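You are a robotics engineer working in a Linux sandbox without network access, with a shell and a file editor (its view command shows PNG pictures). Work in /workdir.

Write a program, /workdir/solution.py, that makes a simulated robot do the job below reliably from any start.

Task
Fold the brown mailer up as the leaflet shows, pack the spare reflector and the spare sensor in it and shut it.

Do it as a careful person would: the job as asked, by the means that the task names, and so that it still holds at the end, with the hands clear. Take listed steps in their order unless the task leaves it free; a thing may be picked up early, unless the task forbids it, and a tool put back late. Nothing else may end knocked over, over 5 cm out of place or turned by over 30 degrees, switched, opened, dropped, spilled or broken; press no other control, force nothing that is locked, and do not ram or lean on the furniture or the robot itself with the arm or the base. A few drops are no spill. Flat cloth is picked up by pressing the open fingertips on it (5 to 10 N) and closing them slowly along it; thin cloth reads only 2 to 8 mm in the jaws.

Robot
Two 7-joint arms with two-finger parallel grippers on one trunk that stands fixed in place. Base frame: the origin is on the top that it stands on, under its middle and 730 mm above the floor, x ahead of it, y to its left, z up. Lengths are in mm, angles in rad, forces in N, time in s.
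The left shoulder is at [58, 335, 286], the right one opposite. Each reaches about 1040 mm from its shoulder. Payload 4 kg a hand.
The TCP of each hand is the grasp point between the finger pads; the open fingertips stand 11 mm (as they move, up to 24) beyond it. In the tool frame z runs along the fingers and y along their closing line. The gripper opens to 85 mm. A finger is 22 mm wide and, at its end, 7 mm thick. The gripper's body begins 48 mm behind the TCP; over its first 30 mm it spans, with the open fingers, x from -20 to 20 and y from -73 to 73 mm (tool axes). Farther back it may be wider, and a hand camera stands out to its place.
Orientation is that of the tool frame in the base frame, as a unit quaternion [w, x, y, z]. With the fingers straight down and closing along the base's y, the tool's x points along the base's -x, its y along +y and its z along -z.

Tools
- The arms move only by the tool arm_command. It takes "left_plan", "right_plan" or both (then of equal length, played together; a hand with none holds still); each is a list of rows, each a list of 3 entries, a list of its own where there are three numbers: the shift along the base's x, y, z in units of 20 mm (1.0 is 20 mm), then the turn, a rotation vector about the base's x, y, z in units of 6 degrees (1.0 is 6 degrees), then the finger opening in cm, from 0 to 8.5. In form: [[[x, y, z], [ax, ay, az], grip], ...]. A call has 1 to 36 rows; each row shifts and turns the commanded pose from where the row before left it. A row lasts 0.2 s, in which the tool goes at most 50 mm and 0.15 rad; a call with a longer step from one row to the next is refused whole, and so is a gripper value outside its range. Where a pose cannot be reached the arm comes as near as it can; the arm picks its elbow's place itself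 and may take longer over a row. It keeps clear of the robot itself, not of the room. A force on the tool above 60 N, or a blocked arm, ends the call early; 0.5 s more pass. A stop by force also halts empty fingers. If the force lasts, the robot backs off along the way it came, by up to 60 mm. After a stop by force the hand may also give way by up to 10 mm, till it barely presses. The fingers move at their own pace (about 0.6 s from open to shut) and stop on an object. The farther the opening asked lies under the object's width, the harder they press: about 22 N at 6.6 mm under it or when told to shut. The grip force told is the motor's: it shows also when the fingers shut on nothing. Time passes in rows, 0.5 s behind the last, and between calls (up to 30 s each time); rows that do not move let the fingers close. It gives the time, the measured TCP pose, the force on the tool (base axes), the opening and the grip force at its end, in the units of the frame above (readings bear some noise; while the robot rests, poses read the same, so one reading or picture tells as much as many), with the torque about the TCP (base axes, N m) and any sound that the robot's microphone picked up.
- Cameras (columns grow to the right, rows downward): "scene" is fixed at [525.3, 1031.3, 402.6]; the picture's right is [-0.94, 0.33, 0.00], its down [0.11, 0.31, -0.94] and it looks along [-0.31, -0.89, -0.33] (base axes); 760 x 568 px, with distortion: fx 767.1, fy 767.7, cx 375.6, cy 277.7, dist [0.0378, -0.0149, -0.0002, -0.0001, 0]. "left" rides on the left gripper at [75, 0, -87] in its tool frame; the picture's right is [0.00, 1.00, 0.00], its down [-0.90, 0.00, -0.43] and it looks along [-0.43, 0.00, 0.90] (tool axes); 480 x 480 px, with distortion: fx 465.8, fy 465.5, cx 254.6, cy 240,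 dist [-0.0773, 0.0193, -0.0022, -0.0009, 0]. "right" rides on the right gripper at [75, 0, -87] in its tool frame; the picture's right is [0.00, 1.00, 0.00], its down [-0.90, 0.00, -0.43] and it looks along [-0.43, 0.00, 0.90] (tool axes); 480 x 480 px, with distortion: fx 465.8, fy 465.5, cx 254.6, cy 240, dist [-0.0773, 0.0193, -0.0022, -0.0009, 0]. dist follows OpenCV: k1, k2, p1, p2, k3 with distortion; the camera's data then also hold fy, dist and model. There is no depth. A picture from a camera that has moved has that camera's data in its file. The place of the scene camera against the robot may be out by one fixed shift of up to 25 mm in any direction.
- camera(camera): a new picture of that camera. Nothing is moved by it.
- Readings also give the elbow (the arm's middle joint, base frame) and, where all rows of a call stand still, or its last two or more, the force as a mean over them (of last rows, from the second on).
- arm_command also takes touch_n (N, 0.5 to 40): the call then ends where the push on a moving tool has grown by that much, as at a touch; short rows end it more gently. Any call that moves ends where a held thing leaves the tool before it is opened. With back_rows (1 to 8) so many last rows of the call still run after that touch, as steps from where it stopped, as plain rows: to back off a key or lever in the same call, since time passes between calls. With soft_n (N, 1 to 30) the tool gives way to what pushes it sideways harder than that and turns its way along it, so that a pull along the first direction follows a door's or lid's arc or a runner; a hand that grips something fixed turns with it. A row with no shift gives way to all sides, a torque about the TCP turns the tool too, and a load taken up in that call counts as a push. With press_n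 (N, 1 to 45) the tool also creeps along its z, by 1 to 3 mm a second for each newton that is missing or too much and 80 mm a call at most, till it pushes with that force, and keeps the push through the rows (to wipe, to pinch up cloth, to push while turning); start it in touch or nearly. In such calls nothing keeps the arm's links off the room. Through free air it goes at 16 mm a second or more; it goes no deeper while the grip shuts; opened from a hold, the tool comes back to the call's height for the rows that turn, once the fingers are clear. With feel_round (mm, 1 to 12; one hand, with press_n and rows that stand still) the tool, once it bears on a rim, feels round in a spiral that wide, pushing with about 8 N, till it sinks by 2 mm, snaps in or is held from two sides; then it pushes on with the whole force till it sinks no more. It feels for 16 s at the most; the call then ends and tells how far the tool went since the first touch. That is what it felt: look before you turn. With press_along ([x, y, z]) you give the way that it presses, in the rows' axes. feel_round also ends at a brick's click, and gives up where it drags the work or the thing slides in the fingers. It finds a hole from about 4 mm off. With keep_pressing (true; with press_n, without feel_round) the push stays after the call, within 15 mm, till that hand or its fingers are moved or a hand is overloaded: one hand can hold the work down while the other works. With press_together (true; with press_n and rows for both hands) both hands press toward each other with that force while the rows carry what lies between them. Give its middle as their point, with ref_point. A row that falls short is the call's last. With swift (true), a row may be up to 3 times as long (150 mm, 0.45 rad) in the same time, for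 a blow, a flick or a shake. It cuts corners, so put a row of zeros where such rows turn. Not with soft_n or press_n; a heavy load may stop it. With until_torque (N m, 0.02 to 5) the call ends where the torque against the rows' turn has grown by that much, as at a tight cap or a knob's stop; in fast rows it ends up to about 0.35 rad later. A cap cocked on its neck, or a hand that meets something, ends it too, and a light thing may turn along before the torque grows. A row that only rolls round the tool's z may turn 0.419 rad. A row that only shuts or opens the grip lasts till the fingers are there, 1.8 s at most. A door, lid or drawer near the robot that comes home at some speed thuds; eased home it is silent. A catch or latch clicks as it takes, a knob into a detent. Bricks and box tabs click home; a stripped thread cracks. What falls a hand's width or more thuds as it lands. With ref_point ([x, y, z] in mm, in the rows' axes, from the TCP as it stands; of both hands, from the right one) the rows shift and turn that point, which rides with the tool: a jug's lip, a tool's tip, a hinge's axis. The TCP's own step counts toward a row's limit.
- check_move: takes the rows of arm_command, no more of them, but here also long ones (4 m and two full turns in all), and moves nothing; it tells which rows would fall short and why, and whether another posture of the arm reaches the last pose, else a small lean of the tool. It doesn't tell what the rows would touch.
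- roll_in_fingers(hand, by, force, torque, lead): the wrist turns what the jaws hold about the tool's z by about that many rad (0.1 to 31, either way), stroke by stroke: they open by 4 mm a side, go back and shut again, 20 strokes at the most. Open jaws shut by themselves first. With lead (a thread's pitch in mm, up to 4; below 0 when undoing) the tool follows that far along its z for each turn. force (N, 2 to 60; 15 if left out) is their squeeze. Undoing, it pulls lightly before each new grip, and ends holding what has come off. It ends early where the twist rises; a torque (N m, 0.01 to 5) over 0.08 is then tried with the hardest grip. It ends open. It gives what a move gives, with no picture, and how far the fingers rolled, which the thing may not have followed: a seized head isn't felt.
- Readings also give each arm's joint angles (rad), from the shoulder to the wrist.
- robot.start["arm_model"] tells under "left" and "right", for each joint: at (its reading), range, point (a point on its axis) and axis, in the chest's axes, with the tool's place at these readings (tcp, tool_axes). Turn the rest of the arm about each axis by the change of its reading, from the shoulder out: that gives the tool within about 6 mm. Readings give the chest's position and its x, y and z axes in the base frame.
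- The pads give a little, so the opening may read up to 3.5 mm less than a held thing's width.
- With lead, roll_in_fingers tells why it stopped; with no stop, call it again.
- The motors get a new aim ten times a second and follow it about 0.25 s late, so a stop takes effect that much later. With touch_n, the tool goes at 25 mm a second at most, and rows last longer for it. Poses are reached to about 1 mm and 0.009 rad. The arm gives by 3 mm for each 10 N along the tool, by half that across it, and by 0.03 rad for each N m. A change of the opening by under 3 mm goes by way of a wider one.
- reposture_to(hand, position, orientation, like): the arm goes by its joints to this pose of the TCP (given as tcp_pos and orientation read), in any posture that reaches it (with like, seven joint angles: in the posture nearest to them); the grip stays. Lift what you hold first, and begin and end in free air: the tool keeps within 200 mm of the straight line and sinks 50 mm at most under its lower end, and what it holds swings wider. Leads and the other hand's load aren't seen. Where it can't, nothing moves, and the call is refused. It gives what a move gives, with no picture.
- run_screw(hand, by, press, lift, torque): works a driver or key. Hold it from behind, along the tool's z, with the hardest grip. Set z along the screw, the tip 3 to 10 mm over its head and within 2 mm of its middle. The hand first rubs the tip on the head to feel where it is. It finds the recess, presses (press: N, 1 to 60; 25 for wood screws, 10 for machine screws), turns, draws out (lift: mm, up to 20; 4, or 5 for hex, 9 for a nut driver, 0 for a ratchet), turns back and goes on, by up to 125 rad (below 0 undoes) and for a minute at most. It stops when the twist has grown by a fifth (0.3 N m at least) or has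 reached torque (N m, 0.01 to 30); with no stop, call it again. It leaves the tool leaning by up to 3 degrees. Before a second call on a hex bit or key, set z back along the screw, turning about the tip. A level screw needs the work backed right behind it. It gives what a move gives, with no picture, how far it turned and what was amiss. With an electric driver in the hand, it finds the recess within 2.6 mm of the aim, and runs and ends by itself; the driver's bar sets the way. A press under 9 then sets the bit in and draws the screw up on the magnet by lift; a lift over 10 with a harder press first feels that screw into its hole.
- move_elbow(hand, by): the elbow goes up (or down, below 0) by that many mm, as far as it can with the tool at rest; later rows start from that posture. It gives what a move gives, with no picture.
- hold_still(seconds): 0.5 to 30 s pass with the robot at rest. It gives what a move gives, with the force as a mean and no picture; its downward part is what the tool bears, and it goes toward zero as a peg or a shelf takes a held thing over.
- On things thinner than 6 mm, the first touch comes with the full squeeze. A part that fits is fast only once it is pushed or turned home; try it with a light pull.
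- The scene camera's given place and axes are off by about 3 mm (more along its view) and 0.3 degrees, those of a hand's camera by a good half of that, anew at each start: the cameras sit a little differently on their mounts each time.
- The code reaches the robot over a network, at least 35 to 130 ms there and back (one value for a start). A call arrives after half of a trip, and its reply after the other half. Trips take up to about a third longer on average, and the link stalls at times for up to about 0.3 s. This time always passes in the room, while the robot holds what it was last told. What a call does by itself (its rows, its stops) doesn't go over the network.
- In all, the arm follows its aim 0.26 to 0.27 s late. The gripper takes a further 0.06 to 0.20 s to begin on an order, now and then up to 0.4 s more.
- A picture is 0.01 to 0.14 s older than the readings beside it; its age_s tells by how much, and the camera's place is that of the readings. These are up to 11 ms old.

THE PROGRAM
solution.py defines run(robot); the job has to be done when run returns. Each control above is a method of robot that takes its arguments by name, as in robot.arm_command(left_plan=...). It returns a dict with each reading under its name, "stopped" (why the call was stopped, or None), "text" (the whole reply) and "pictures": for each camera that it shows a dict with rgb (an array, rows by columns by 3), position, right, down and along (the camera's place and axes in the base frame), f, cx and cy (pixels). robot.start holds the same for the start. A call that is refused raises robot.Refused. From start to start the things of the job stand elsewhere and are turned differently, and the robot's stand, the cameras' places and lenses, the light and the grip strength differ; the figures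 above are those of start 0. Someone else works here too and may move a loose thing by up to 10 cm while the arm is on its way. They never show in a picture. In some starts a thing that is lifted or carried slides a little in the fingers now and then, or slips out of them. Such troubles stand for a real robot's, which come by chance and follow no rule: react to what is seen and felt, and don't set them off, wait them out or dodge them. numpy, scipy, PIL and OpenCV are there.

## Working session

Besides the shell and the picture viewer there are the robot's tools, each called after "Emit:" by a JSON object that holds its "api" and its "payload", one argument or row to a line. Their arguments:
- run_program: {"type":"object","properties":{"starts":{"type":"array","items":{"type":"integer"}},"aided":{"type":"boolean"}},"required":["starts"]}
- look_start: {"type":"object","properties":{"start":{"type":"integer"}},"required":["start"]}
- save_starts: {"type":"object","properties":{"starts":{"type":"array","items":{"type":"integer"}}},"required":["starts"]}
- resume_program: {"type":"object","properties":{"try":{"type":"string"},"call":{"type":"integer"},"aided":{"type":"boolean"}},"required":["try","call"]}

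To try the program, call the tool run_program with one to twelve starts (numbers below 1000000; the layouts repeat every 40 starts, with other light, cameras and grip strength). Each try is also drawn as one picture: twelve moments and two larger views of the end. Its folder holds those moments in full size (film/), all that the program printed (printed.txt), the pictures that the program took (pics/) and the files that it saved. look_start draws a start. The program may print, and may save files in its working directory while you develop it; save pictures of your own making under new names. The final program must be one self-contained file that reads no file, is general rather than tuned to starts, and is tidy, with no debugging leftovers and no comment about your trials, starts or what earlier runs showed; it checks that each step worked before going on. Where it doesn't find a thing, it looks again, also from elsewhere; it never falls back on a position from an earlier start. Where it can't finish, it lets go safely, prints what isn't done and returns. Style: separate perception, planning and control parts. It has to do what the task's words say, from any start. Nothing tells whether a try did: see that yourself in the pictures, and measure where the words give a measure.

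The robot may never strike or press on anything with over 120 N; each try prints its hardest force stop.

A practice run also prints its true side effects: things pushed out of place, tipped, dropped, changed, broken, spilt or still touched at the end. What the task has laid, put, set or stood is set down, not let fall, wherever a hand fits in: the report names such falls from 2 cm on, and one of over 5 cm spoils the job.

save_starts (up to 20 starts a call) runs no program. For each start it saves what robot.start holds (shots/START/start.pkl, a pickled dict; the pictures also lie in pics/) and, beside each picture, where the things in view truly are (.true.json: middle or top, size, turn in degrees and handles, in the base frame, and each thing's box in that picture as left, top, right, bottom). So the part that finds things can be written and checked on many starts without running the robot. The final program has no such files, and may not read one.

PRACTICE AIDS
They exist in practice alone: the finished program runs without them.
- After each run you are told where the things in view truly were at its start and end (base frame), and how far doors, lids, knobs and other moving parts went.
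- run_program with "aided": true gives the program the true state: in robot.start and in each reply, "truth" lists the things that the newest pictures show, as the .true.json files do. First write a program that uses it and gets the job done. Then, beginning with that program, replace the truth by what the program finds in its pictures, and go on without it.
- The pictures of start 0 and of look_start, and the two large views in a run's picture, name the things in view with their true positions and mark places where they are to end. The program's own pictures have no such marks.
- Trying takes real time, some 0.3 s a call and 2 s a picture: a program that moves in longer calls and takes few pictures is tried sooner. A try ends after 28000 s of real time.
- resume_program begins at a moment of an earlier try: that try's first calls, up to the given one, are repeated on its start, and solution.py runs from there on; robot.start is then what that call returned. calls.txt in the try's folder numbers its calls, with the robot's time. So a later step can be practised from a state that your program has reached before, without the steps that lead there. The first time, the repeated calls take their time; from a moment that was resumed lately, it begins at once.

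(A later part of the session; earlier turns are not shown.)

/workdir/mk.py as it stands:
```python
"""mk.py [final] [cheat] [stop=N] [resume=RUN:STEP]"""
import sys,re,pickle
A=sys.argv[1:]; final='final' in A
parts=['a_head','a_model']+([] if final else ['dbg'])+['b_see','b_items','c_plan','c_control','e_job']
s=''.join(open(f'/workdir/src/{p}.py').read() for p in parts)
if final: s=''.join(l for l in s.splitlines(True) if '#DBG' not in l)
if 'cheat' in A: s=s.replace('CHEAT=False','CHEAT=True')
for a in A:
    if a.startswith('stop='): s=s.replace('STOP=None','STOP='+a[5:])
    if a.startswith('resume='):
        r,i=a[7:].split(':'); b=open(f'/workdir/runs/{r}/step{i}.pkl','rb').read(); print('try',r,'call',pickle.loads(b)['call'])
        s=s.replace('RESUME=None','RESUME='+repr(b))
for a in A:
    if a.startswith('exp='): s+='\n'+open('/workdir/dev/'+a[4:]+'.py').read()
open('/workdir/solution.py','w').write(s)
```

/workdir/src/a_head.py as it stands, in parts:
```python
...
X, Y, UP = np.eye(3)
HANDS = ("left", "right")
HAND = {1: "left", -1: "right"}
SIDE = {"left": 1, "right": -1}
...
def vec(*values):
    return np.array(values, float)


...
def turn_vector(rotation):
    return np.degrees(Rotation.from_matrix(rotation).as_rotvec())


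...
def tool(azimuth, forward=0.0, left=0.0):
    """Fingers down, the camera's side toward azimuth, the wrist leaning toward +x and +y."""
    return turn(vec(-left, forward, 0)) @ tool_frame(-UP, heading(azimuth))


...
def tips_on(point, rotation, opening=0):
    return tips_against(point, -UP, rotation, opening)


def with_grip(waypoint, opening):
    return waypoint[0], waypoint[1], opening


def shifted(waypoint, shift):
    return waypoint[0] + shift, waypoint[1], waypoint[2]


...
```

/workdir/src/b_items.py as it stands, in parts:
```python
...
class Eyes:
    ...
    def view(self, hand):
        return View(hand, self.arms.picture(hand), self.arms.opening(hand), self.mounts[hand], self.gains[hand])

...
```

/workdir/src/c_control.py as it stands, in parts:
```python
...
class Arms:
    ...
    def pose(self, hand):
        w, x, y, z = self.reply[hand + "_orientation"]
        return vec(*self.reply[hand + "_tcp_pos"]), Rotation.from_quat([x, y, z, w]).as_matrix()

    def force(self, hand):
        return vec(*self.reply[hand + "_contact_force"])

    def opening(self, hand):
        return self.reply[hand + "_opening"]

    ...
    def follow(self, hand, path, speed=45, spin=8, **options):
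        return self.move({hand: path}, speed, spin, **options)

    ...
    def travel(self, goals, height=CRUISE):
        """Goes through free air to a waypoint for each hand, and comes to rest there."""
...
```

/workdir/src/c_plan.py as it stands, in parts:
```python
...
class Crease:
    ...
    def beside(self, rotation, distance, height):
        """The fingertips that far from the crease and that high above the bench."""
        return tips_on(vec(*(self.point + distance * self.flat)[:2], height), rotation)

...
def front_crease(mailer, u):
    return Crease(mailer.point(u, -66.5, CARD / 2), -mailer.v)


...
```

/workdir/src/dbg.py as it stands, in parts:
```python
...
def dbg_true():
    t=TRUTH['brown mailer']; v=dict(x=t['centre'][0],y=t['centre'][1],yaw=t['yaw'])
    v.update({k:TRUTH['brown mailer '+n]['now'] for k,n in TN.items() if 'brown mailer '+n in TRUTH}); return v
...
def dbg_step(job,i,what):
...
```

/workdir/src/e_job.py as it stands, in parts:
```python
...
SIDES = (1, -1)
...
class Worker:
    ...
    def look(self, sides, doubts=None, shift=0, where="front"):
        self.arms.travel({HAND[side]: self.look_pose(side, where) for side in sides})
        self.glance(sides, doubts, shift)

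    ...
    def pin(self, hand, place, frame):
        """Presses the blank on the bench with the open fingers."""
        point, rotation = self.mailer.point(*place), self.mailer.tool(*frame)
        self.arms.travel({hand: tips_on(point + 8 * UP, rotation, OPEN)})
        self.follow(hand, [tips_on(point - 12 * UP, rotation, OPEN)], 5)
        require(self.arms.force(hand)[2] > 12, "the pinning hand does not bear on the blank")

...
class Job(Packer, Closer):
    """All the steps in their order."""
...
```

```bash
cd /workdir && for r in 041 045; do for s in 0 1 14 17 23 38; do echo == $r $s; grep  "raise_edge" runs/${r}_start$s/log.txt | awk 'NR%4==2{a=$0} NR%4==0{print a " ||| " $0}' | sed 's/raise_edge:[0-9]* //g' | cut -c1-190; done; done; sed -n 13,32p runs/041_start14/log.txt | cut -c1-150
```

```text
== 041 0
== 041 1
== 041 14
#17 l 376,95,67 e-1,0,3 g0 |  ||| #19 l 360,91,69 g0 | 
#30 l 386,97,64 e8,1,0 F10,7,4 g0 | F=39  ||| #32 l 364,91,67 e3,-2,-1 F4,0,0 g0 | x=277 F=75 
#59 l 188,153,67 e-3,4,2 F0,12,9 g0 | rbe=42  ||| #61 l 190,128,69 g0 | rbe=80 
#65 l 267,224,67 e-1,5,2 F2,14,8 g0 | rT=12 rI=31  ||| #67 l 268,201,69 F0,2,1 g0 | rT=12 rI=67 
#79 r 190,-155,67 e0,-5,2 F1,-11,10 g0 | lbe=42  ||| #81 r 191,-132,70 g0 | lbe=78 
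#85 r 270,-224,68 e1,-4,3 F2,-13,9 g0 | y=2 lT=12 lI=32  ||| #87 r 269,-203,70 g0 | lT=12 lI=66 
== 041 17
#32 l 327,305,61 g0 | x=237  ||| #34 l 312,297,67 g0 | 
#45 l 328,307,68 e4,3,4 F8,6,2 g0 | yaw=113 F=43  ||| #47 l 309,300,71 e1,2,3 F3,3,2 g0 | F=76 
#74 l 189,154,68 e-3,6,2 F1,12,11 g0 | x=276 rbe=42  ||| #76 l 192,130,70 g0 | rbe=80 
#80 l 272,224,69 e1,5,4 F3,13,10 g0 | y=-1 rT=10 rI=35  ||| #82 l 270,202,72 g0 | rT=13 rI=65 
#94 r 188,-154,67 e-2,-5,1 F1,-7,6 g0 | lbe=41  ||| #96 r 188,-132,71 g0 | lbe=76 
#100 r 267,-224,66 e0,-5,1 F3,-17,12 g0 | y=3 lT=11 lI=30  ||| #102 r 266,-202,68 F0,-2,2 g0 | lT=12 lI=65 
== 041 23
== 041 38
#16 r 259,-88,63 e6,-2,0 F13,-7,7 g0 | x=154 F=39  ||| #18 r 238,-80,68 F4,-1,4 g0 | F=74 
#46 l 190,153,68 e-2,4,3 F1,10,9 g0 | rbe=43  ||| #48 l 192,128,70 g0 | rbe=81 
#52 l 271,222,70 e1,4,5 F4,14,12 g0 | rT=9 rI=37  ||| #54 l 270,202,71 g0 | rT=12 rI=66 
#70 r 189,-153,67 e-2,-5,2 F0,-9,8 g0 | lbe=42  ||| #72 r 191,-130,70 g0 | lbe=78 
#76 r 267,-221,69 e-2,-5,4 F1,-15,12 g0 | lT=9 lI=36  ||| #78 r 268,-199,69 F1,-3,1 g0 | lT=12 lI=68 
== 045 0
#46 l 372,50,62 g0 | x=255 y=78  ||| #48 l 357,59,68 g0 | 
#62 l 370,57,63 g0 | x=253 y=82 yaw=61  ||| #64 l 356,66,67 g0 | 
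#78 l 369,65,63 g0 | x=250 y=85 yaw=63  ||| #80 l 354,73,67 g0 | 
== 045 1
#29 r 375,-137,64 g0 | x=255 y=-131 yaw=104  ||| #31 r 358,-142,69 g0 | 
#45 r 371,-143,64 g0 | y=-133  ||| #47 r 354,-146,68 g0 | 
#61 r 370,-147,63 g0 | x=251 y=-135  ||| #63 r 353,-151,68 g0 | 
== 045 14
#17 l 376,96,64 g0 | x=276  ||| #19 l 359,92,66 g0 | 
#33 l 372,100,64 g0 | x=272 y=35 yaw=105 F=2  ||| #35 l 354,96,67 g0 | 
#49 l 371,106,66 e3,4,2 F7,4,3 g0 | x=270 F=45  ||| #51 l 353,98,69 e3,1,1 F4,0,1 g0 | F=74 
#79 l 188,153,67 e-2,5,2 F0,11,7 g0 | rbe=42  ||| #81 l 190,131,69 g0 | rbe=78 
#85 l 266,226,67 e-1,8,2 F1,15,10 g0 | rT=11 rI=30  ||| #87 l 266,203,69 e-2,3,0 g0 | rT=12 rI=66 
#100 r 193,-153,68 e2,-3,2 F2,-13,11 g0 | lbe=43  ||| #102 r 195,-130,69 e4,1,0 g0 | lbe=79 
#106 r 275,-224,67 e6,-5,2 F2,-13,8 g0 | y=2 lT=12 lI=30  ||| #108 r 275,-201,68 e6,0,-1 F-1,-2,0 g0 | lT=12 lI=67 
== 045 17
#32 l 330,305,62 g0 |  ||| #34 l 314,298,66 g0 | 
== 045 23
#36 l 311,63,63 g0 | x=196 y=91  ||| #38 l 296,72,68 g0 | 
#52 l 309,69,63 e-3,0,-1 g0 | x=194 y=94 yaw=60  ||| #54 l 295,77,67 g0 | 
#68 l 308,74,63 g0 | x=192 y=97 yaw=62  ||| #70 l 293,83,67 g0 | 
== 045 38
#16 r 258,-88,65 e5,-4,2 F12,-6,6 g0 | x=154 F=41  ||| #18 r 239,-81,69 F5,1,3 g0 | F=74 
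#47 l 190,153,67 e0,5,2 F1,12,10 g0 | rbe=42  ||| #49 l 190,129,71 g0 | rbe=79 
#53 l 270,224,68 e2,6,3 F3,14,10 g0 | rT=10 rI=34  ||| #55 l 268,202,70 g0 | rT=12 rI=67 
#68 r 190,-155,68 e-2,-5,3 F-2,-12,9 g0 | lbe=43  ||| #70 r 190,-130,70 g0 | x=276 lbe=80 
#74 r 269,-225,67 e-1,-5,2 F-1,-13,10 g0 | y=2 lT=12 lI=31  ||| #76 r 269,-202,70 g0 | lT=12 lI=66 
handle 1 40 -90 0 (-40, 35, 3.0) (180, 0)
#12 fetch_blank:1276 l 391,160,210 g85 r 254,-12,195 g85 | 
#13 pin:1035 r 251,-14,21 g85 | 
#14 pin:1036 r 252,-13,13 e-1,0,11 F-6,-4,25 g86 | 
SEEN#15 fetch_blank:1279 mis=0.009 278.6,34.3,101.5 
#16 raise_edge:1251 l 410,103,26 e-1,0,-3 g0 | 
#17 raise_edge:1253 l 376,95,67 e-1,0,3 g0 | 
#18 raise_edge:1254 l 419,102,28 g0 | 
#19 raise_edge:1256 l 360,91,69 g0 | 
#20 ease_back:1259 l 409,100,29 g0 | 
#21 fetch_blank:1284 l 388,157,211 e-3,-1,1 g0 | 
SEEN#22 fetch_blank:1285 mis=0.002 278.9,34.6,101.6 F=0
FAILED fold_front_wall the front wall did not rise
#23 hands_off:1058 r 253,-13,199 g85 | 
check left right every row is in reach
handle 1 40 -90 0 (-40, 35, 3.0) (180, 0)
#25 fetch_blank:1276 l 393,160,210 g0 r 254,-12,194 g85 | 
#26 pin:1035 r 250,-13,21 g85 | 
#27 pin:1036 r 252,-11,13 e-1,1,11 F-5,-5,28 g86 | 
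SEEN#28 fetch_blank:1279 mis=0.002 278.8,34.7,101.6  OFF y:35/33
```

```bash
cd /workdir && cat > dev/x_edge.py <<'E'
def run(robot):
    job = Job(robot); dbg_step(job, 0, ''); A = job.arms
    def rep(tag, hand):
        p = (A.pose(hand)[0] - job.mailer.origin) @ job.mailer.frame; F = A.force(hand) @ job.mailer.frame
        t = dbg_true(); T = vec(*A.reply[hand+'_wrist_torque']) @ job.mailer.frame
        print(tag, 'p', p, 'F', F, 'g%.1f' % A.opening(hand), 'x%.1f y%.1f yaw%.1f F%.1f' % (t['x'], t['y'], t['yaw'], t['front']))
    job.pin('right', (-40, 35, 3), (180, 0))
    job.look([1])
    for z in (-2, -3.5):
        rotation, crease = job.mailer.tool(-90, 0), front_crease(job.mailer, 40)
        at = lambda d, z: crease.beside(rotation, d + 7, z)
        A.travel({'left': at(70, 5)}, 130)
        for d in (7, 3, 0, -3, -6, -9, -11):
            A.follow('left', [at(63 + d, z)] * 3); rep(f'z{z} d{d}', 'left')
        for h in (0, 2, 5, 10):
            A.follow('left', [at(52, h)] * 3); rep(f' up{h}', 'left')
        A.follow('left', [at(80, 10), at(80, 40)]); job.look([1], {'front': 0}, 10)
E
python3 mk.py cheat resume=045_start0:3 exp=x_edge
```

```text
try 045_start0 call 39
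```

Emit:
{"api": "resume_program", "payload": {
  "try": "045_start0",
  "call": 39,
  "aided": true
}}

```text
start 0: the program ran to its end; ended at 165 s after 37 calls; force stops 0; side effects: mailer is still touched; spare sensor was let fall 2 cm into its place; picture: runs/046_start0/film.png
truly, at the start (base frame, mm): brown mailer middle [258.0, 75.0, 2.0], turned 58.0 degrees; spare reflector middle [244.0, 467.0, 9.0], turned -116.0 degrees; brown mailer inside top [254.0, 77.0, 3.0], turned 58.0 degrees; spare sensor middle [95.0, -134.0, 11.0], turned -32.0 degrees; brown mailer front wall middle [340.0, 22.0, 2.0], turned to 0.0 degrees (shut 90.0, open 0.0); brown mailer right front ear middle [412.0, 137.0, 2.0], turned to -0.0 degrees (shut 90.0, open 0.0); brown mailer right outer wall middle [333.0, 193.0, 2.0], turned to 0.0 degrees (shut 90.0, open 0.0); brown mailer left front ear middle [267.0, -91.0, 2.0], turned to -0.0 degrees (shut 90.0, open 0.0); brown mailer right wall top middle [352.0, 222.0, 2.0], turned to 0.0 degrees (shut 90.0, open 0.0); brown mailer left outer wall middle [183.0, -43.0, 2.0], turned to 0.0 degrees (shut 90.0, open 0.0); brown mailer right inner wall middle [370.0, 251.0, 2.0], turned to 0.0 degrees (shut 90.0, open 0.0); brown mailer back wall middle [175.0, 128.0, 2.0], turned to -0.0 degrees (shut 90.0, open 0.0); brown mailer left wall top middle [164.0, -73.0, 2.0], turned to 0.0 degrees (shut 90.0, open 0.0); brown mailer right back ear middle [249.0, 240.0, 2.0], turned to 0.0 degrees (shut 90.0, open 0.0); brown mailer left inner wall middle [145.0, -102.0, 2.0], turned to 0.0 degrees (shut 90.0, open 0.0); brown mailer left back ear middle [104.0, 13.0, 2.0], turned to 0.0 degrees (shut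 90.0, open 0.0)
truly, at the end (base frame, mm): brown mailer middle [255.0, 78.0, 2.0], turned 59.0 degrees; spare reflector middle [244.0, 467.0, 9.0], turned -116.0 degrees; brown mailer inside top [252.0, 80.0, 3.0], turned 59.0 degrees; spare sensor middle [103.0, -126.0, 13.0], turned -42.0 degrees; brown mailer back wall middle [171.0, 129.0, 2.0], turned to 0.0 degrees (shut 90.0, open 0.0); brown mailer left outer wall middle [183.0, -42.0, 2.0], turned to 0.0 degrees (shut 90.0, open 0.0); brown mailer left back ear middle [103.0, 13.0, 2.0], turned to 0.0 degrees (shut 90.0, open 0.0); brown mailer front wall middle [339.0, 28.0, 2.0], turned to 0.0 degrees (shut 90.0, open 0.0); brown mailer left wall top middle [165.0, -72.0, 2.0], turned to -0.0 degrees (shut 90.0, open 0.0); brown mailer left front ear middle [268.0, -87.0, 2.0], turned to 0.0 degrees (shut 90.0, open 0.0); brown mailer lid middle [89.0, 179.0, 2.0], turned to -0.0 degrees (shut 90.0, open 0.0); brown mailer left inner wall middle [147.0, -101.0, 2.0], turned to -0.0 degrees (shut 90.0, open 0.0); brown mailer right outer wall middle [327.0, 198.0, 2.0], turned to 0.0 degrees (shut 90.0, open 0.0); brown mailer left lid wing middle [25.0, 76.0, 2.0], turned to 0.0 degrees (shut 90.0, open 0.0); brown mailer right back ear middle [242.0, 244.0, 2.0], turned to 0.0 degrees (shut 90.0, open 0.0); brown mailer right wall top middle [345.0, 228.0, 2.0], turned to -0.0 degrees (shut 90.0, open 0.0)
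truly, parts that move: brown mailer front wall turns from 90 (shut) to 0 (open) degrees: 0 at the start, 0 to 9.7 on the way, 0 at the end; brown mailer right front ear turns from 90 (shut) to 0 (open) degrees: -0 at the start, -0 to -0 on the way, -0 at the end; brown mailer right outer wall turns from 90 (shut) to 0 (open) degrees: 0 at the start, 0 to 0 on the way, 0 at the end; brown mailer left front ear turns from 90 (shut) to 0 (open) degrees: -0 at the start, -0 to -0 on the way, 0 at the end; brown mailer right wall top turns from 90 (shut) to 0 (open) degrees: 0 at the start, 0 to 0 on the way, -0 at the end; brown mailer left outer wall turns from 90 (shut) to 0 (open) degrees: 0 at the start, 0 to 0.1 on the way, 0 at the end; brown mailer right inner wall turns from 90 (shut) to 0 (open) degrees: 0 at the start, 0 to 0 on the way, 0 at the end; brown mailer back wall turns from 90 (shut) to 0 (open) degrees: -0 at the start, -0 to -0 on the way, 0 at the end
z-2 d7 p [  41.1 -143.6   23.8] F [0.1 0.3 0.5] g0.3 x258.0 y75.0 yaw58.0 F0.0
z-2 d3 p [  40.8 -140.1   23.8] F [-0.1 -1.7  2. ] g0.3 x258.0 y75.0 yaw58.0 F0.0
z-2 d0 p [  40.8 -137.2   23.9] F [-1.3 -1.8  2.6] g0.3 x258.0 y75.0 yaw58.0 F0.0
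z-2 d-3 p [  40.5 -134.2   24.1] F [ 0.7 -1.5  3.8] g0.3 x258.0 y75.0 yaw58.0 F0.0
z-2 d-6 p [  40.7 -133.5   24. ] F [-0.9 -4.2  0.4] g0.3 x258.0 y75.0 yaw58.0 F-0.0
z-2 d-9 p [  41.3 -132.1   24. ] F [ 1.2 -6.4  0.1] g0.3 x257.0 y76.0 yaw58.0 F0.0
z-2 d-11 p [  41.7 -130.6   24. ] F [ 1.4 -8.6  0.9] g0.3 x257.0 y76.0 yaw58.0 F-0.0
 up0 p [  41.8 -130.2   24.9] F [ 1.7 -7.7 -0.8] g0.3 x256.0 y77.0 yaw58.0 F0.8
 up2 p [  41.9 -130.1   26.4] F [ 1.3 -8.  -0.4] g0.3 x256.0 y77.0 yaw58.0 F2.3
 up5 p [  42.  -129.7   29.7] F [ 2.  -6.8 -2. ] g0.3 x256.0 y77.0 yaw58.0 F5.3
 up10 p [  42.1 -129.1   34. ] F [ 2.7 -6.8 -2.6] g0.3 x256.0 y77.0 yaw58.0 F9.0
z-3.5 d7 p [  41.6 -144.2   24. ] F [1.5 1.3 4.1] g0.0 x256.0 y77.0 yaw58.0 F0.0
z-3.5 d3 p [  41.1 -143.    23.8] F [ 1.8 -2.4  5.8] g0.0 x256.0 y77.0 yaw58.0 F0.0
z-3.5 d0 p [  40.8 -139.9   23.8] F [ 0.6 -2.9  4.8] g0.0 x256.0 y77.0 yaw58.0 F0.0
z-3.5 d-3 p [  40.5 -136.6   23.8] F [ 0.8 -2.8  4.4] g0.0 x256.0 y77.0 yaw58.0 F0.0
z-3.5 d-6 p [  40.3 -134.3   23.8] F [ 0.  -2.6  4.9] g0.0 x256.0 y77.0 yaw58.0 F0.0
z-3.5 d-9 p [  40.3 -133.    24. ] F [ 0.4 -6.6  3.2] g0.0 x256.0 y77.0 yaw58.0 F-0.0
z-3.5 d-11 p [  40.5 -132.5   24. ] F [-0.1 -8.5  1.9] g0.0 x256.0 y77.0 yaw58.0 F-0.0
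 up0 p [  41.9 -130.7   25.4] F [ 1.3 -8.2 -1. ] g0.0 x255.0 y78.0 yaw59.0 F1.1
 up2 p [  41.9 -130.7   27. ] F [ 1.5 -7.6 -1.9] g0.0 x255.0 y78.0 yaw59.0 F2.8
 up5 p [  41.6 -130.5   29.8] F [ 2.5 -7.3 -2.4] g0.0 x255.0 y78.0 yaw59.0 F5.3
 up10 p [  41.5 -129.9   34.8] F [ 1.8 -6.9 -2. ] g0.0 x255.0 y78.0 yaw59.0 F9.7
```

```bash
cd /workdir && sed -n 7,40p runs/045_start0/log.txt | cut -c1-200; echo; sed -n 36,50p runs/045_start17/log.txt | cut -c1-200; echo; grep -A22 "STEP 8" runs/045_start14/log.txt | cut -c1-200
```

```text
ITEM#10 find:1179 reflector [242.2 464.6] 64 [0.78] err [-1.8 -2.4] 0 z9.0 t0
ITEM#10 find:1179 sensor [  92.2 -131. ] 149 [0.62] err [ 2.7 -0.4] 1 z11.0 t0
STEP 1 making room call=10 clock=18
STEP 2 making room call=10 clock=18
#11 stand_by:1185 r 350,-320,300 g85 | 
check left every row is in reach
grasp sensor left 0 0 0 0 0 [310.  350.   60.5]
#14 approach:1228 l 90,-134,95 e-2,-3,-1 g67 | 
ITEM#15 approach:1232 sensor [  91.8 -129.6] 149 [0.9, 0.28] err [2.3 0.9] 1 z11.0 t0
#16 transfer:1249 l 90,-132,61 e-2,-3,-1 g67 | 
#17 transfer:1250 l 90,-131,25 g67 | 
#18 transfer:1251 l 90,-131,26 g42 | 
#19 transfer:1257 l 111,-87,60 e-199,-437,0 g33 | stopped in row 8 (left hand): the held thing left the tool; the commanded pose is now the measured one
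#20 hands_off:1122 l 112,-87,200 g33 | 
#21 stand_by:1185 l 350,320,299 g33 | 
#22 views_from:1144 r 310,-38,330 g85 | 
#24 views_from:1144 r 310,-37,331 g85 | 
ITEM#25 find:1179 sensor [ 101.6 -107.3] 135 [0.48] err [7.1 6. ] 1 z13.0 t5
FAILED clear_away the sensor slipped out of the fingers
#26 attempt:1131 l 435,129,390 g85 r 285,-108,391 g85 | 
SEEN#28 attempt:1131 mis=0.004 259.2,74.3,57.5 F=3
#29 stand_by:1185 r 349,-320,301 g85 | 
check left every row is in reach
grasp sensor left 180 0 0 0 0 [310.  350.   60.5]
#31 approach:1228 l 100,-107,95 g67 | 
ITEM#32 approach:1232 sensor [  93.2 -113.1] 136 [0.61, 0.8] err [-1.3  0.2] 2 z13.0 t5
#33 transfer:1249 l 92,-113,61 g67 | 
#34 transfer:1250 l 93,-111,24 g67 | 
#35 transfer:1251 l 92,-112,25 F1,0,2 g42 | 
#36 transfer:1257 l 310,351,60 g42 EL224,398,668 | 
#37 transfer:1259 l 308,351,22 g42 | stopped in row 10 (left hand): the force on the tool changed by as much as was asked; the commanded pose now lies on the row's line, as far along as the tool got
#38 transfer:1267 l 308,350,142 g51 | 
ITEM#39 transfer:1272 sensor [311. 351.] -1 [0.74, 0.83, 0.99] err [ 1.5 -0.1] 0 z11.0 t0
STEP 3 the front wall call=39 clock=96

#35 ease_back:1326 l 360,317,27 g0 | 
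#36 fetch_blank:1350 l 266,400,248 e1,3,-2 g85 | 
SEEN#37 fetch_blank:1350 mis=0.002 239.1,226.9,111.9 F=0
FAILED fold_front_wall the front wall did not rise
#38 hands_off:1122 r 220,174,202 g85 | 
#39 attempt:1131 l 300,403,389 g85 r 385,122,374 e-18,-20,-16 g85 |  right hand out of reach, approached as far as the arm can: row 30 (row 30: joint 6 at its end (1 is at the shoulder); short by 30.0
#40 reposture:1023 l 300,403,389 g85 | 
REPOSTURE left [298.9 401.4 390.2] None
#42 reposture:1023 r 384,122,374 g85 | 
FAILED fold_front_wall it found no way there; nothing moved
#43 attempt:1131 l 298,402,390 g85 r 385,122,373 e-17,-20,-17 g85 |  right hand out of reach, approached as far as the arm can: row 3 (row 3: joint 6 at its end (1 is at the shoulder); short by 34.0 m
#44 reposture:1023 l 298,402,390 g85 | 
REPOSTURE left [298.7 401.4 390.1] None
#46 reposture:1023 r 385,122,373 g85 | 
FAILED fold_front_wall it found no way there; nothing moved

STEP 8 packing the reflector call=184 clock=476
#185 stand_by:1185 r 350,-320,300 g86 | 
check left every row is in reach
grasp reflector left 0 34 0 0 0 [280.3  37.  113.2]
#187 approach:1228 l 212,401,86 e-3,3,2 g77 EL160,529,641 | 
ITEM#188 approach:1232 reflector [206.4 356. ] 82 [0.9, 0.68] err [-0.6  2. ] 0 z9.0 t0
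#189 transfer:1249 l 208,387,58 e-3,3,2 g77 EL177,552,623 | 
#190 transfer:1250 l 205,367,28 e-3,3,2 g77 EL197,581,594 | 
#191 transfer:1251 l 204,367,28 e-3,3,2 g52 EL197,581,594 | 
#192 transfer:1257 l 278,41,116 e-2,4,3 g52 | 
#193 transfer:1259 l 278,41,31 e-2,4,8 g52 | stopped in row 23 (left hand): the force on the tool changed by as much as was asked; the commanded pose now lies on the row's line, as far along as the to
#194 transfer:1267 l 316,40,140 e-3,4,0 g61 | 
ITEM#195 transfer:1272 reflector [260.   42.3] -1 [0.88, 0.81, 1.0] err [-4.   1.3] 0 z12.0 t0
#196 hands_off:1122 l 317,40,203 e-2,4,3 g61 | 
#197 views_from:1144 l 339,-4,329 e-1,4,-1 g85 | 
ITEM#198 find:1179 reflector [264.9  39.3] -1 [0.88] err [ 0.9 -1.7] 0 z12.0 t0
FAILED pack the reflector does not lie well inside
#199 attempt:1131 l 396,148,389 e-2,4,-1 g85 r 394,-137,389 g86 | 
SEEN#201 attempt:1131 mis=0.000 276.6,4.9,89.3 Lid=-1
STEP 9 packing the sensor call=201 clock=515
#202 stand_by:1185 l 348,323,301 e-2,3,1 g85 | 
check right every row is in reach
grasp sensor right 180 36 0 0 0 [ 274.7 -320.    62.4]
```

```bash
cd /workdir && python3 - <<'E'
import re
for s in (14,38,0):
    print('==',s)
    for l in open(f'runs/045_start{s}/log.txt'):
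        if not l.startswith('#'): continue
        head,tail=l.split('|',1)
        es=re.findall(r' ([lr]) (\S+) e(\S+) g',head)
        st=re.search(r'stopped[^;]*;(.*)|out of reach',tail)
        if es or st: print(head.split()[0],head.split()[1].split(':')[0],' '.join(f'{a}:{e}' for a,p,e in es), (st.group(0)[:75] if st else ''),end=' / ' if not st else '\n')
    print()
E
```

```text
== 14
#28 fetch_blank l:-3,2,1 r:3,-2,0  / #44 fetch_blank r:1,3,-2  / #45 pin r:2,3,0  / #68 fold_front_wall r:3,3,-1  / #71 pin r:3,3,0  / #75 crease_side l:-3,1,-2  / #84 raise_edge l:-1,3,1  / #87 raise_edge l:-2,3,0  / #89 crease_side l:-1,3,0 r:4,2,1  / #94 crease_side r:3,2,0  / #96 crease_side r:4,3,0  / #97 crease_side r:4,2,0  / #98 crease_side r:3,2,-1  / #99 raise_edge r:5,1,-1  / #101 raise_edge r:4,1,0  / #102 raise_edge r:4,1,0  / #104 crease_side r:3,1,-1  / #105 raise_edge r:4,1,0  / #107 raise_edge r:4,0,0  / #109 ease_back r:5,0,-2  / #110 crease_side r:5,0,1  / #113 pinch_ears l:-1,5,0 r:6,0,-2  / #115 raise_back_wall r:5,1,0  / #116 let_go r:5,2,0  / #117 pinch_ears r:5,3,0  / #118 pinch_ears r:5,1,0  / #122 raise_back_wall r:4,1,1  / #123 let_go r:5,2,0  / #124 pinch_ears r:4,1,-1  / #126 let_go l:-3,2,-2  / #127 pinch_ears l:-2,3,0  / #128 pinch_ears l:-3,2,-1  / #138 roll_wall l:-1,3,-1  / #141 roll_wall l:-3,1,-1  / #142 roll_wall l:-3,2,0  / #151 roll_wall l:-1,3,-2  / #152 roll_wall l:-1,3,-1  / #157 let_go r:4,0,0  / #158 close_second_side r:3,0,-2  / #160 roll_wall r:4,1,-1  / #161 roll_wall r:5,1,0  / #162 roll_wall r:6,0,-1  / #165 roll_wall r:5,1,1  / #166 roll_wall r:5,1,-1  / #167 roll_wall r:5,1,1  / #168 roll_wall r:5,1,-1  / #170 roll_wall r:5,1,0  / #171 roll_wall r:5,1,0  / #173 roll_wall r:6,2,-1 stopped in row 2 (right hand): the held thing left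 the tool; the commanded 
#181 release_wall l:-2,4,1  / #182 close_second_side l:-2,4,3  / #187 approach l:-3,3,2  / #189 transfer l:-3,3,2  / #190 transfer l:-3,3,2  / #191 transfer l:-3,3,2  / #192 transfer l:-2,4,3  / #193 transfer l:-2,4,8 stopped in row 23 (left hand): the force on the tool changed by as much as 
#194 transfer l:-3,4,0  / #196 hands_off l:-2,4,3  / #197 views_from l:-1,4,-1  / #199 attempt l:-2,4,-1  / #202 stand_by l:-2,3,1  / #210 transfer r:0,1,3 stopped in row 10 (right hand): the force on the tool changed by as much as
#220 transfer r:0,0,6 stopped in row 23 (right hand): the force on the tool changed by as much as
#228 crease_tuck l:-3,2,-1  / #231 crease_tuck l:-1,3,1  / #232 crease_tuck l:-2,4,1  / #233 release_wall r:-3,1,0  / #234 crease_tuck l:-2,4,1  / #238 enter_wings l:-1,3,1  / #239 enter_wings l:-3,3,1  / #241 enter_wings l:-2,3,0  / #244 shut_lid r:-1,3,-1  / #247 leave_wing l:-3,3,0  / #248 leave_wing l:-1,3,0  / #249 shut_lid l:-4,2,1  / #259 shut_lid l:-3,3,0  / #263 shut_lid l:-4,3,-1  / #264 shut_lid l:-3,3,0  / #267 hands_off l:-3,2,0  / 
== 38
#32 fold_front_wall r:-3,0,3  / #39 pin r:0,-2,-3  / #46 raise_edge l:3,2,0  / #87 let_go l:4,0,1  / #90 raise_back_wall l:3,2,1  / #94 let_go l:3,1,1  / #98 let_go l:4,1,1  / #99 raise_back_wall l:4,-1,0  / #103 roll_wall l:3,2,3  / #106 roll_wall l:3,1,1  / #109 roll_wall l:3,0,0  / #111 roll_wall l:3,1,0  / #113 roll_wall l:3,0,0  / #118 roll_wall l:3,0,1  / #119 roll_wall l:3,0,1  / #123 hold_wall l:4,0,-1  / #149 close_second_side l:3,2,2  / #158 transfer l:3,0,0  / #159 transfer l:3,0,0  / #160 transfer l:3,2,6 stopped in row 23 (left hand): the force on the tool changed by as much as 
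#171 transfer r:0,-2,6 stopped in row 23 (right hand): the force on the tool changed by as much as
#177 hold_wall r:-1,-4,-1  / #183 crease_tuck l:2,2,3  / #188 enter_wings l:3,2,4  / #189 enter_wings l:2,1,3  / #196 shut_lid r:-3,-4,-1  / #201 shut_lid l:2,1,3  / #212 shut_lid l:1,1,4  / #214 shut_lid r:0,-3,-1  / #219 hands_off r:0,-3,0  / 
== 0
#14 approach l:-2,-3,-1  / #16 transfer l:-2,-3,-1  / #19 transfer l:-199,-437,0 stopped in row 8 (left hand): the held thing left the tool; the commanded p
#37 transfer  stopped in row 10 (left hand): the force on the tool changed by as much as 
#84 hands_off r:-1,3,0  / 
```

```bash
cd /workdir && ls runs/045_start14 | head -30; head -c 1500 runs/045_start14/calls.txt; echo; cat dev/x_*42* 2>/dev/null | head -40; ls dev
```

```text
calls.txt
film
film.png
log.txt
pics
printed.txt
shots.jsonl
solution.py
step1.pkl
step10.pkl
step11.pkl
step2.pkl
step3.pkl
step4.pkl
step5.pkl
step6.pkl
step7.pkl
step8.pkl
step9.pkl
tracks.pkl
1 4.2 s arm_command
2 4.3 s camera
3 4.4 s camera
4 8.3 s arm_command
5 8.4 s camera
6 8.5 s camera
7 12.4 s arm_command
8 12.5 s camera
9 12.7 s camera
10 17.9 s check_move
11 25.7 s arm_command
12 28.0 s arm_command
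13 30.2 s arm_command
14 31.6 s arm_command
15 31.7 s camera
16 36.5 s arm_command
17 38.7 s arm_command
18 40.5 s arm_command
19 42.9 s arm_command
20 45.1 s arm_command
21 49.8 s arm_command
22 50.0 s camera
23 52.9 s arm_command
24 59.9 s arm_command
25 60.0 s camera
26 60.2 s camera
27 64.5 s check_move
28 71.5 s arm_command
29 73.8 s arm_command
30 75.2 s arm_command
31 75.2 s camera
32 80.0 s arm_command
33 82.2 s arm_command
34 84.0 s arm_command
35 86.4 s arm_command
36 88.6 s arm_command
37 93.2 s arm_command
38 93.3 s camera
39 96.1 s arm_command
40 103.1 s arm_command
41 103.2 s camera
42 103.3 s camera
43 109.0 s check_move
44 116.0 s arm_command
45 118.2 s arm_command
46 119.6 s arm_command
47 119.7 s camera
48 124.5 s arm_command
49 126.7 s arm_command
50 128.6 s arm_command
51 131.0 s arm_command
52 133.2 s arm_command
53 137.8 s arm_command
54 137.9 s camera
55 142.9 s arm_command
56 146.0 s arm_command
57 148.6 s arm_command
58 151.4 s arm_command
59 154.1 s arm_command
60 155.5 s arm_command
61 157.5 s arm_command
62 161.9 s arm_command
63 162.0 s camera
64 167.8 s arm_command
65 172.4 s arm_command
66 175.8 s arm_command
67 179.8 s arm_command
68 187.0 s arm_command
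69 187.1 s camera
70 187.2 s camera
71 197.2 s arm_command
72 198.6 s arm_comm
base.py
cam.py
data.py
dry.py
ed.py
fake.py
lay.py
lib.py
log.txt
m.py
model.py
p1.py
p2.py
p3.py
p4.py
probe.py
s1.py
s2.py
s3.py
sheet.py
t_col.py
t_flat.py
t_item.py
t_item0.py
t_mos.py
t_plan.py
t_res.py
t_track.py
top.py
x1.py
x_edge.py
```

```bash
cd /workdir && cat > dev/x_drift.py <<'E'
def run(robot):
    job = Job(robot); A = job.arms; rng = np.random.default_rng(1)
    acc = {h: np.zeros((3, 3)) for h in HANDS}
    orig = robot.arm_command
    def wrapped(**k):
        for h in HANDS:
            if h + '_plan' in k:
                s = np.array([r[0] for r in k[h + '_plan']])
                for i, d in enumerate((1, 2, 3)): acc[h][i] += 20 * (np.round(s, d) - s).sum(0)
        return orig(**k)
    class R:
        Refused = robot.Refused; arm_command = staticmethod(wrapped); check_move = robot.check_move
    A.robot = R
    def rep(tag):
        print(tag, *[f"{h[0]} {A.pose(h)[0] - A.aim[h][0]} {turn_vector(A.pose(h)[1] @ A.aim[h][1].T)} r2 {acc[h][1]}" for h in HANDS])
    home = {HAND[s]: (vec(300, s * 150, 150), tool(0, 15), 0) for s in SIDES}
    for i in range(8):
        A.travel(home); rep('home')
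        for k in range(3):
            hs = [HANDS, ['left'], ['right']][k]
            A.travel({h: (vec(rng.uniform(250, 380), SIDE[h] * rng.uniform(120, 250), rng.uniform(60, 300)), tool(rng.uniform(-90, 90), rng.uniform(0, 20)), rng.uniform(0, 80)) for h in hs})
        rep('away')
    print(A.reply['text'])
E
python3 mk.py exp=x_drift
```

```text
(no output)
```

Emit:
{"api": "run_program", "payload": {
  "starts": [14]
}}

```text
start 14: the program ran to its end; ended at 106 s after 32 calls; force stops 0; side effects: none; picture: runs/047_start14/film.png
truly, at the start (base frame, mm): brown mailer middle [279.0, 33.0, 2.0], turned 102.0 degrees; spare reflector middle [207.0, 354.0, 9.0], turned 82.0 degrees; brown mailer inside top [275.0, 32.0, 3.0], turned 102.0 degrees; spare sensor middle [159.0, -261.0, 11.0], turned 146.0 degrees; brown mailer left front ear middle [401.0, -79.0, 2.0], turned to -0.0 degrees (shut 90.0, open 0.0); brown mailer right front ear middle [346.0, 185.0, 2.0], turned to -0.0 degrees (shut 90.0, open 0.0); brown mailer left wall top middle [315.0, -138.0, 2.0], turned to 0.0 degrees (shut 90.0, open 0.0); brown mailer left outer wall middle [307.0, -104.0, 2.0], turned to 0.0 degrees (shut 90.0, open 0.0); brown mailer left inner wall middle [321.0, -172.0, 2.0], turned to 0.0 degrees (shut 90.0, open 0.0); brown mailer front wall middle [375.0, 53.0, 2.0], turned to 0.0 degrees (shut 90.0, open 0.0); brown mailer right outer wall middle [251.0, 170.0, 2.0], turned to 0.0 degrees (shut 90.0, open 0.0); brown mailer right wall top middle [244.0, 204.0, 2.0], turned to 0.0 degrees (shut 90.0, open 0.0); brown mailer right inner wall middle [237.0, 238.0, 2.0], turned to 0.0 degrees (shut 90.0, open 0.0); brown mailer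 left back ear middle [212.0, -118.0, 2.0], turned to 0.0 degrees (shut 90.0, open 0.0); brown mailer right back ear middle [157.0, 146.0, 2.0], turned to 0.0 degrees (shut 90.0, open 0.0); brown mailer back wall middle [183.0, 13.0, 2.0], turned to -0.0 degrees (shut 90.0, open 0.0)
truly, at the end (base frame, mm): brown mailer middle [279.0, 33.0, 2.0], turned 102.0 degrees; spare reflector middle [207.0, 354.0, 9.0], turned 82.0 degrees; brown mailer inside top [275.0, 32.0, 3.0], turned 102.0 degrees; spare sensor middle [159.0, -261.0, 11.0], turned 146.0 degrees; brown mailer right front ear middle [346.0, 185.0, 2.0], turned to -0.0 degrees (shut 90.0, open 0.0); brown mailer right outer wall middle [251.0, 170.0, 2.0], turned to 0.0 degrees (shut 90.0, open 0.0); brown mailer right wall top middle [244.0, 204.0, 2.0], turned to 0.0 degrees (shut 90.0, open 0.0); brown mailer right inner wall middle [237.0, 238.0, 2.0], turned to 0.0 degrees (shut 90.0, open 0.0); brown mailer front wall middle [375.0, 53.0, 2.0], turned to 0.0 degrees (shut 90.0, open 0.0); brown mailer right back ear middle [157.0, 146.0, 2.0], turned to 0.0 degrees (shut 90.0, open 0.0); brown mailer back wall middle [183.0, 13.0, 2.0], turned to -0.0 degrees (shut 90.0, open 0.0); brown mailer left inner wall middle [321.0, -172.0, 2.0], turned to 0.0 degrees (shut 90.0, open 0.0); brown mailer left wall top middle [315.0, -138.0, 2.0], turned to 0.0 degrees (shut 90.0, open 0.0); brown mailer left front ear middle [401.0, -79.0, 2.0], turned to -0.0 degrees (shut 90.0, open 0.0); brown mailer left outer wall middle [307.0, -104.0, 2.0], turned to 0.0 degrees (shut 90.0, open 0.0); brown mailer right lid wing middle [63.0, 112.0, 2.0], turned to 0.0 degrees (shut 90.0, open 0.0)
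truly, parts that move: brown mailer left front ear turns from 90 (shut) to 0 (open) degrees: -0 at the start, -0 to -0 on the way, -0 at the end; brown mailer right front ear turns from 90 (shut) to 0 (open) degrees: -0 at the start, -0 to -0 on the way, -0 at the end; brown mailer left wall top turns from 90 (shut) to 0 (open) degrees: 0 at the start, 0 to 0 on the way, 0 at the end; brown mailer left outer wall turns from 90 (shut) to 0 (open) degrees: 0 at the start, 0 to 0 on the way, 0 at the end; brown mailer left inner wall turns from 90 (shut) to 0 (open) degrees: 0 at the start, 0 to 0 on the way, 0 at the end; brown mailer front wall turns from 90 (shut) to 0 (open) degrees: 0 at the start, 0 to 0 on the way, 0 at the end; brown mailer right outer wall turns from 90 (shut) to 0 (open) degrees: 0 at the start, 0 to 0 on the way, 0 at the end; brown mailer right wall top turns from 90 (shut) to 0 (open) degrees: 0 at the start, 0 to 0 on the way, 0 at the end
 l [-0.7  1.2  1.2] [ 0.2 -0.2 -0.3] r2 [ 0.7 -2.3  0.1] r [-1.  -1.4  0. ] [-0.1 -0.1 -0.2] r2 [ 1.3 -2.4  0.2]
away l [0.7 0.6 1.2] [ 0.   0.2 -0. ] r2 [ 1.2 -1.4  0.3] r [-1.1 -0.1 -0.1] [-0.2  0.1 -0.2] r2 [ 0.6 -3.4  0.2]
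home l [-0.4  0.6  0.3] [-0.1  0.1 -0.1] r2 [ 1.9 -1.1  0.1] r [-2.1  2.7  0. ] [-0.   0.1 -0.1] r2 [ 0.5 -3.2  0.2]
away l [1.7 0.3 0.1] [ 0.   0.2 -0. ] r2 [ 2.1 -0.8 -0.1] r [-1.3  0.4 -0.4] [-0.2 -0.2  0.1] r2 [-0.1 -3.5  0.2]
home l [ 2.4 -0.1 -1. ] [ 0.  -0.1  0.1] r2 [ 2.1 -1.1  0.1] r [-2.4  0.6  0.6] [-0.2 -0.2  0.1] r2 [-0.5 -3.8  0.2]
away l [ 0.8 -0.1  0.4] [ 0.1  0.2 -0.3] r2 [ 3.2 -1.7  0.4] r [-1.5  0.1  1.1] [-0.1 -0.1 -0.2] r2 [-0.8 -3.   0.3]
home l [-1.7  2.3 -0.6] [ 0.1  0.2 -0. ] r2 [ 3.7 -1.1  0.5] r [-1.  -0.3  0.1] [-0.1  0.2  0. ] r2 [-1.7 -3.4  0. ]
away l [ 0.2 -1.2  0.5] [0.2 0.3 0.2] r2 [ 3.  -1.1  0.5] r [-0.7 -1.1 -0.3] [-0.1  0.1  0. ] r2 [-2.  -3.1 -0.3]
home l [-0.5 -0.1  1.1] [-0.2  0.1  0. ] r2 [ 3.3 -1.9  0.5] r [-0.8 -1.2 -0.8] [ 0.1  0.1 -0.1] r2 [-2.1 -3.4 -0.2]
away l [-0.2  0.6  0. ] [-0.4  0.   0.1] r2 [ 3.8 -2.4  0.6] r [-2.7 -1.6  1.4] [-0. -0.  0.] r2 [-2.6 -3.2 -0.3]
home l [-0.8  0.9  0.5] [-0.2  0.3  0. ] r2 [ 3.3 -2.5  0.9] r [-1.5 -0.8 -0.9] [ 0.1 -0.1 -0. ] r2 [-2.5 -3.4 -0.2]
away l [ 0.4  0.2 -1.2] [-0.3 -0.1 -0. ] r2 [ 3.7 -2.7  0.8] r [-1.9 -0.3  0. ] [-0.   0.2 -0.1] r2 [-1.8 -4.  -0.2]
home l [ 0.7 -0.3 -0.5] [-0.1  0.3  0.2] r2 [ 3.7 -2.5  0.9] r [-1.5 -0.2  1. ] [ 0.1  0.1 -0. ] r2 [-2.5 -3.4 -0.2]
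away l [-1.1  0.5 -0.8] [-0.2  0.2  0.3] r2 [ 4.4 -3.7  0.5] r [-3.5 -1.5  0.1] [-0.3  0.  -0.2] r2 [-2.8 -3.3  0. ]
clock: 105.7
left_tcp_pos: [346.2, 178.1, 109.4]
left_orientation: [-0.001, 0.803, 0.596, -0.005]
left_contact_force: [0.5, -0.3, 0.7]
left_mean force: [0.01, -0.07, -0.34]
left_wrist_torque: [0.02, -0.04, -0.02]
left_opening: 24.0
left_finger_force: 0.0
left_joint angles: [0.316, 0.374, -0.202, 2.178, 0.115, 0.604, -1.878]
left_elbow: [207.9, 288.4, 676.7]
right_tcp_pos: [376.4, -155.6, 263.9]
right_orientation: [-0.021, 0.977, 0.162, -0.139]
right_contact_force: [0.6, 0.2, -0.3]
right_mean force: [0.27, 0.38, 0.07]
right_wrist_torque: [0.0, -0.02, 0.02]
right_opening: 50.6
right_finger_force: 0.0
right_joint angles: [0.278, 0.368, -0.182, 1.593, -0.056, 1.44, -0.115]
right_elbow: [202.6, -294.4, 680.2]
right joints allow a turn about the tool's z of: [3.142, -4.363]
chest position: [-0.1, 0.1, 285.9]
chest axes: [[1.0, 0.0, 0.0], [0.0, 1.0, 0.0], [0.0, 0.0, 1.0]]
```

```bash
cd /workdir && cat > dev/x_drift.py <<'E'
def run(robot):
    job = Job(robot); A = job.arms; h = 'right'; home = (vec(330, -300, 80), tool(0, 15), 0)
    def rep(tag):
        es = []
        for k in range(4):
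            A.follow(h, [shifted(home, 3 * (k % 2) * UP)] * 4); es.append(A.pose(h)[0] - A.aim[h][0])
        print(tag, np.mean(es, 0), np.std(es, 0))
    A.travel({h: home}); rep('start')
    for i in range(2):
        A.follow(h, [tips_on(vec(330, -300, 5), tool(0, 15))]); A.follow(h, [tips_on(vec(330, -300, -9), tool(0, 15))], 5); print(A.force(h))
        A.follow(h, [home]); rep('pressed')
    for i in range(2):
        A.follow(h, [tips_on(vec(330, -300, 5), tool(0, 15))]); A.follow(h, [tips_on(vec(330, -300, -9), tool(0, 15))], 5)
        for k in range(4): A.travel({'left': (vec(330, 300 + 50 * (k % 2), 200), tool(0), 0)})
        A.follow(h, [home]); rep('pressed, other moves')
    for i in range(2):
        for k in range(6): A.travel({'left': (vec(330, 300 + 50 * (k % 2), 200), tool(0), 0)})
        rep('free, other moves')
    for i in range(2):
        for k in range(6): A.follow(h, [shifted(home, 90 * X)]); A.follow(h, [shifted(home, 90 * Y)])
        A.follow(h, [home]); rep('fast ends')
    for i in range(2):
        for k in range(6): A.follow(h, [with_grip(home, 80 * (k % 2))]); job.eyes.view(h)
        rep('grip, pictures')
    for i in range(2):
        A.follow(h, [tips_on(vec(330, -300, 5), tool(0, 15))]); A.follow(h, [tips_on(vec(330, -300, -6), tool(0, 15))], 5)
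        A.follow(h, [tips_on(vec(330, -280, -6), tool(0, 15))], 5); print(A.force(h))
        A.follow(h, [home]); rep('dragged')
E
python3 mk.py exp=x_drift
```

```text
(no output)
```

Emit:
{"api": "run_program", "payload": {
  "starts": [14],
  "aided": true
}}

```text
start 14: the program ran to its end; ended at 198 s after 143 calls; force stops 0; side effects: none; picture: runs/048_start14/film.png
truly, at the start (base frame, mm): brown mailer middle [279.0, 33.0, 2.0], turned 102.0 degrees; spare reflector middle [207.0, 354.0, 9.0], turned 82.0 degrees; brown mailer inside top [275.0, 32.0, 3.0], turned 102.0 degrees; spare sensor middle [159.0, -261.0, 11.0], turned 146.0 degrees; brown mailer left front ear middle [401.0, -79.0, 2.0], turned to -0.0 degrees (shut 90.0, open 0.0); brown mailer right front ear middle [346.0, 185.0, 2.0], turned to -0.0 degrees (shut 90.0, open 0.0); brown mailer left wall top middle [315.0, -138.0, 2.0], turned to 0.0 degrees (shut 90.0, open 0.0); brown mailer left outer wall middle [307.0, -104.0, 2.0], turned to 0.0 degrees (shut 90.0, open 0.0); brown mailer left inner wall middle [321.0, -172.0, 2.0], turned to 0.0 degrees (shut 90.0, open 0.0); brown mailer front wall middle [375.0, 53.0, 2.0], turned to 0.0 degrees (shut 90.0, open 0.0); brown mailer right outer wall middle [251.0, 170.0, 2.0], turned to 0.0 degrees (shut 90.0, open 0.0); brown mailer right wall top middle [244.0, 204.0, 2.0], turned to 0.0 degrees (shut 90.0, open 0.0); brown mailer right inner wall middle [237.0, 238.0, 2.0], turned to 0.0 degrees (shut 90.0, open 0.0); brown mailer left back ear middle [212.0, -118.0, 2.0], turned to 0.0 degrees (shut 90.0, open 0.0); brown mailer right back ear middle [157.0, 146.0, 2.0], turned to 0.0 degrees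 (shut 90.0, open 0.0); brown mailer back wall middle [183.0, 13.0, 2.0], turned to -0.0 degrees (shut 90.0, open 0.0)
truly, at the end (base frame, mm): brown mailer middle [279.0, 33.0, 2.0], turned 102.0 degrees; spare reflector middle [207.0, 354.0, 9.0], turned 82.0 degrees; brown mailer inside top [275.0, 32.0, 3.0], turned 102.0 degrees; spare sensor middle [159.0, -261.0, 11.0], turned 146.0 degrees; brown mailer left inner wall middle [321.0, -172.0, 2.0], turned to 0.0 degrees (shut 90.0, open 0.0); brown mailer left wall top middle [315.0, -138.0, 2.0], turned to 0.0 degrees (shut 90.0, open 0.0); brown mailer left outer wall middle [307.0, -104.0, 2.0], turned to 0.0 degrees (shut 90.0, open 0.0); brown mailer right inner wall middle [237.0, 238.0, 2.0], turned to 0.0 degrees (shut 90.0, open 0.0); brown mailer left front ear middle [401.0, -79.0, 2.0], turned to -0.0 degrees (shut 90.0, open 0.0); brown mailer right front ear middle [346.0, 185.0, 2.0], turned to -0.0 degrees (shut 90.0, open 0.0); brown mailer right wall top middle [244.0, 204.0, 2.0], turned to 0.0 degrees (shut 90.0, open 0.0); brown mailer right outer wall middle [251.0, 170.0, 2.0], turned to 0.0 degrees (shut 90.0, open 0.0); brown mailer left lid wing middle [112.0, -125.0, 2.0], turned to 0.0 degrees (shut 90.0, open 0.0); brown mailer right back ear middle [157.0, 146.0, 2.0], turned to 0.0 degrees (shut 90.0, open 0.0); brown mailer back wall middle [183.0, 13.0, 2.0], turned to -0.0 degrees (shut 90.0, open 0.0); brown mailer front wall middle [375.0, 53.0, 2.0], turned to 0.0 degrees (shut 90.0, open 0.0)
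truly, parts that move: brown mailer left front ear turns from 90 (shut) to 0 (open) degrees: -0 at the start, -0 to -0 on the way, -0 at the end; brown mailer right front ear turns from 90 (shut) to 0 (open) degrees: -0 at the start, -0 to -0 on the way, -0 at the end; brown mailer left wall top turns from 90 (shut) to 0 (open) degrees: 0 at the start, 0 to 0 on the way, 0 at the end; brown mailer left outer wall turns from 90 (shut) to 0 (open) degrees: 0 at the start, 0 to 0 on the way, 0 at the end; brown mailer left inner wall turns from 90 (shut) to 0 (open) degrees: 0 at the start, 0 to 0 on the way, 0 at the end; brown mailer front wall turns from 90 (shut) to 0 (open) degrees: 0 at the start, 0 to 0 on the way, 0 at the end; brown mailer right outer wall turns from 90 (shut) to 0 (open) degrees: 0 at the start, 0 to 0 on the way, 0 at the end; brown mailer right wall top turns from 90 (shut) to 0 (open) degrees: 0 at the start, 0 to 0 on the way, 0 at the end
start [ 1.1  0.  -1.2] [0.5 0.4 0.6]
[-3.7 -2.1 27.5]
pressed [ 0.4 -0.3  0.4] [0.6 0.  0.4]
[-3.8  0.  21.6]
pressed [-0.2 -0.2 -0.4] [0.2 0.1 0.2]
pressed, other moves [ 0.1  0.5 -0. ] [0.5 0.3 0.3]
pressed, other moves [-0.8  0.3 -0.5] [0.3 0.4 0.5]
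free, other moves [-0.5  0.3 -0.5] [0.4 0.2 0.2]
free, other moves [ 0.5  0.4 -0.9] [0.3 0.1 0.3]
fast ends [ 1.6 -0.8 -1.9] [0.2 0.1 0.3]
fast ends [-0.  -0.  -1.5] [0.3 0.4 0.5]
grip, pictures [ 0.   0.3 -0.2] [0.2 0.1 0.5]
grip, pictures [ 0.1 -0.5 -0. ] [0.2 0.2 0.3]
[-0.2 -9.3 17.7]
dragged [ 1.1  1.  -1.2] [0.1 0.1 0.4]
[ 0.3 -9.  16.5]
dragged [ 0.8  0.2 -0.1] [0.1 0.1 0.5]
```

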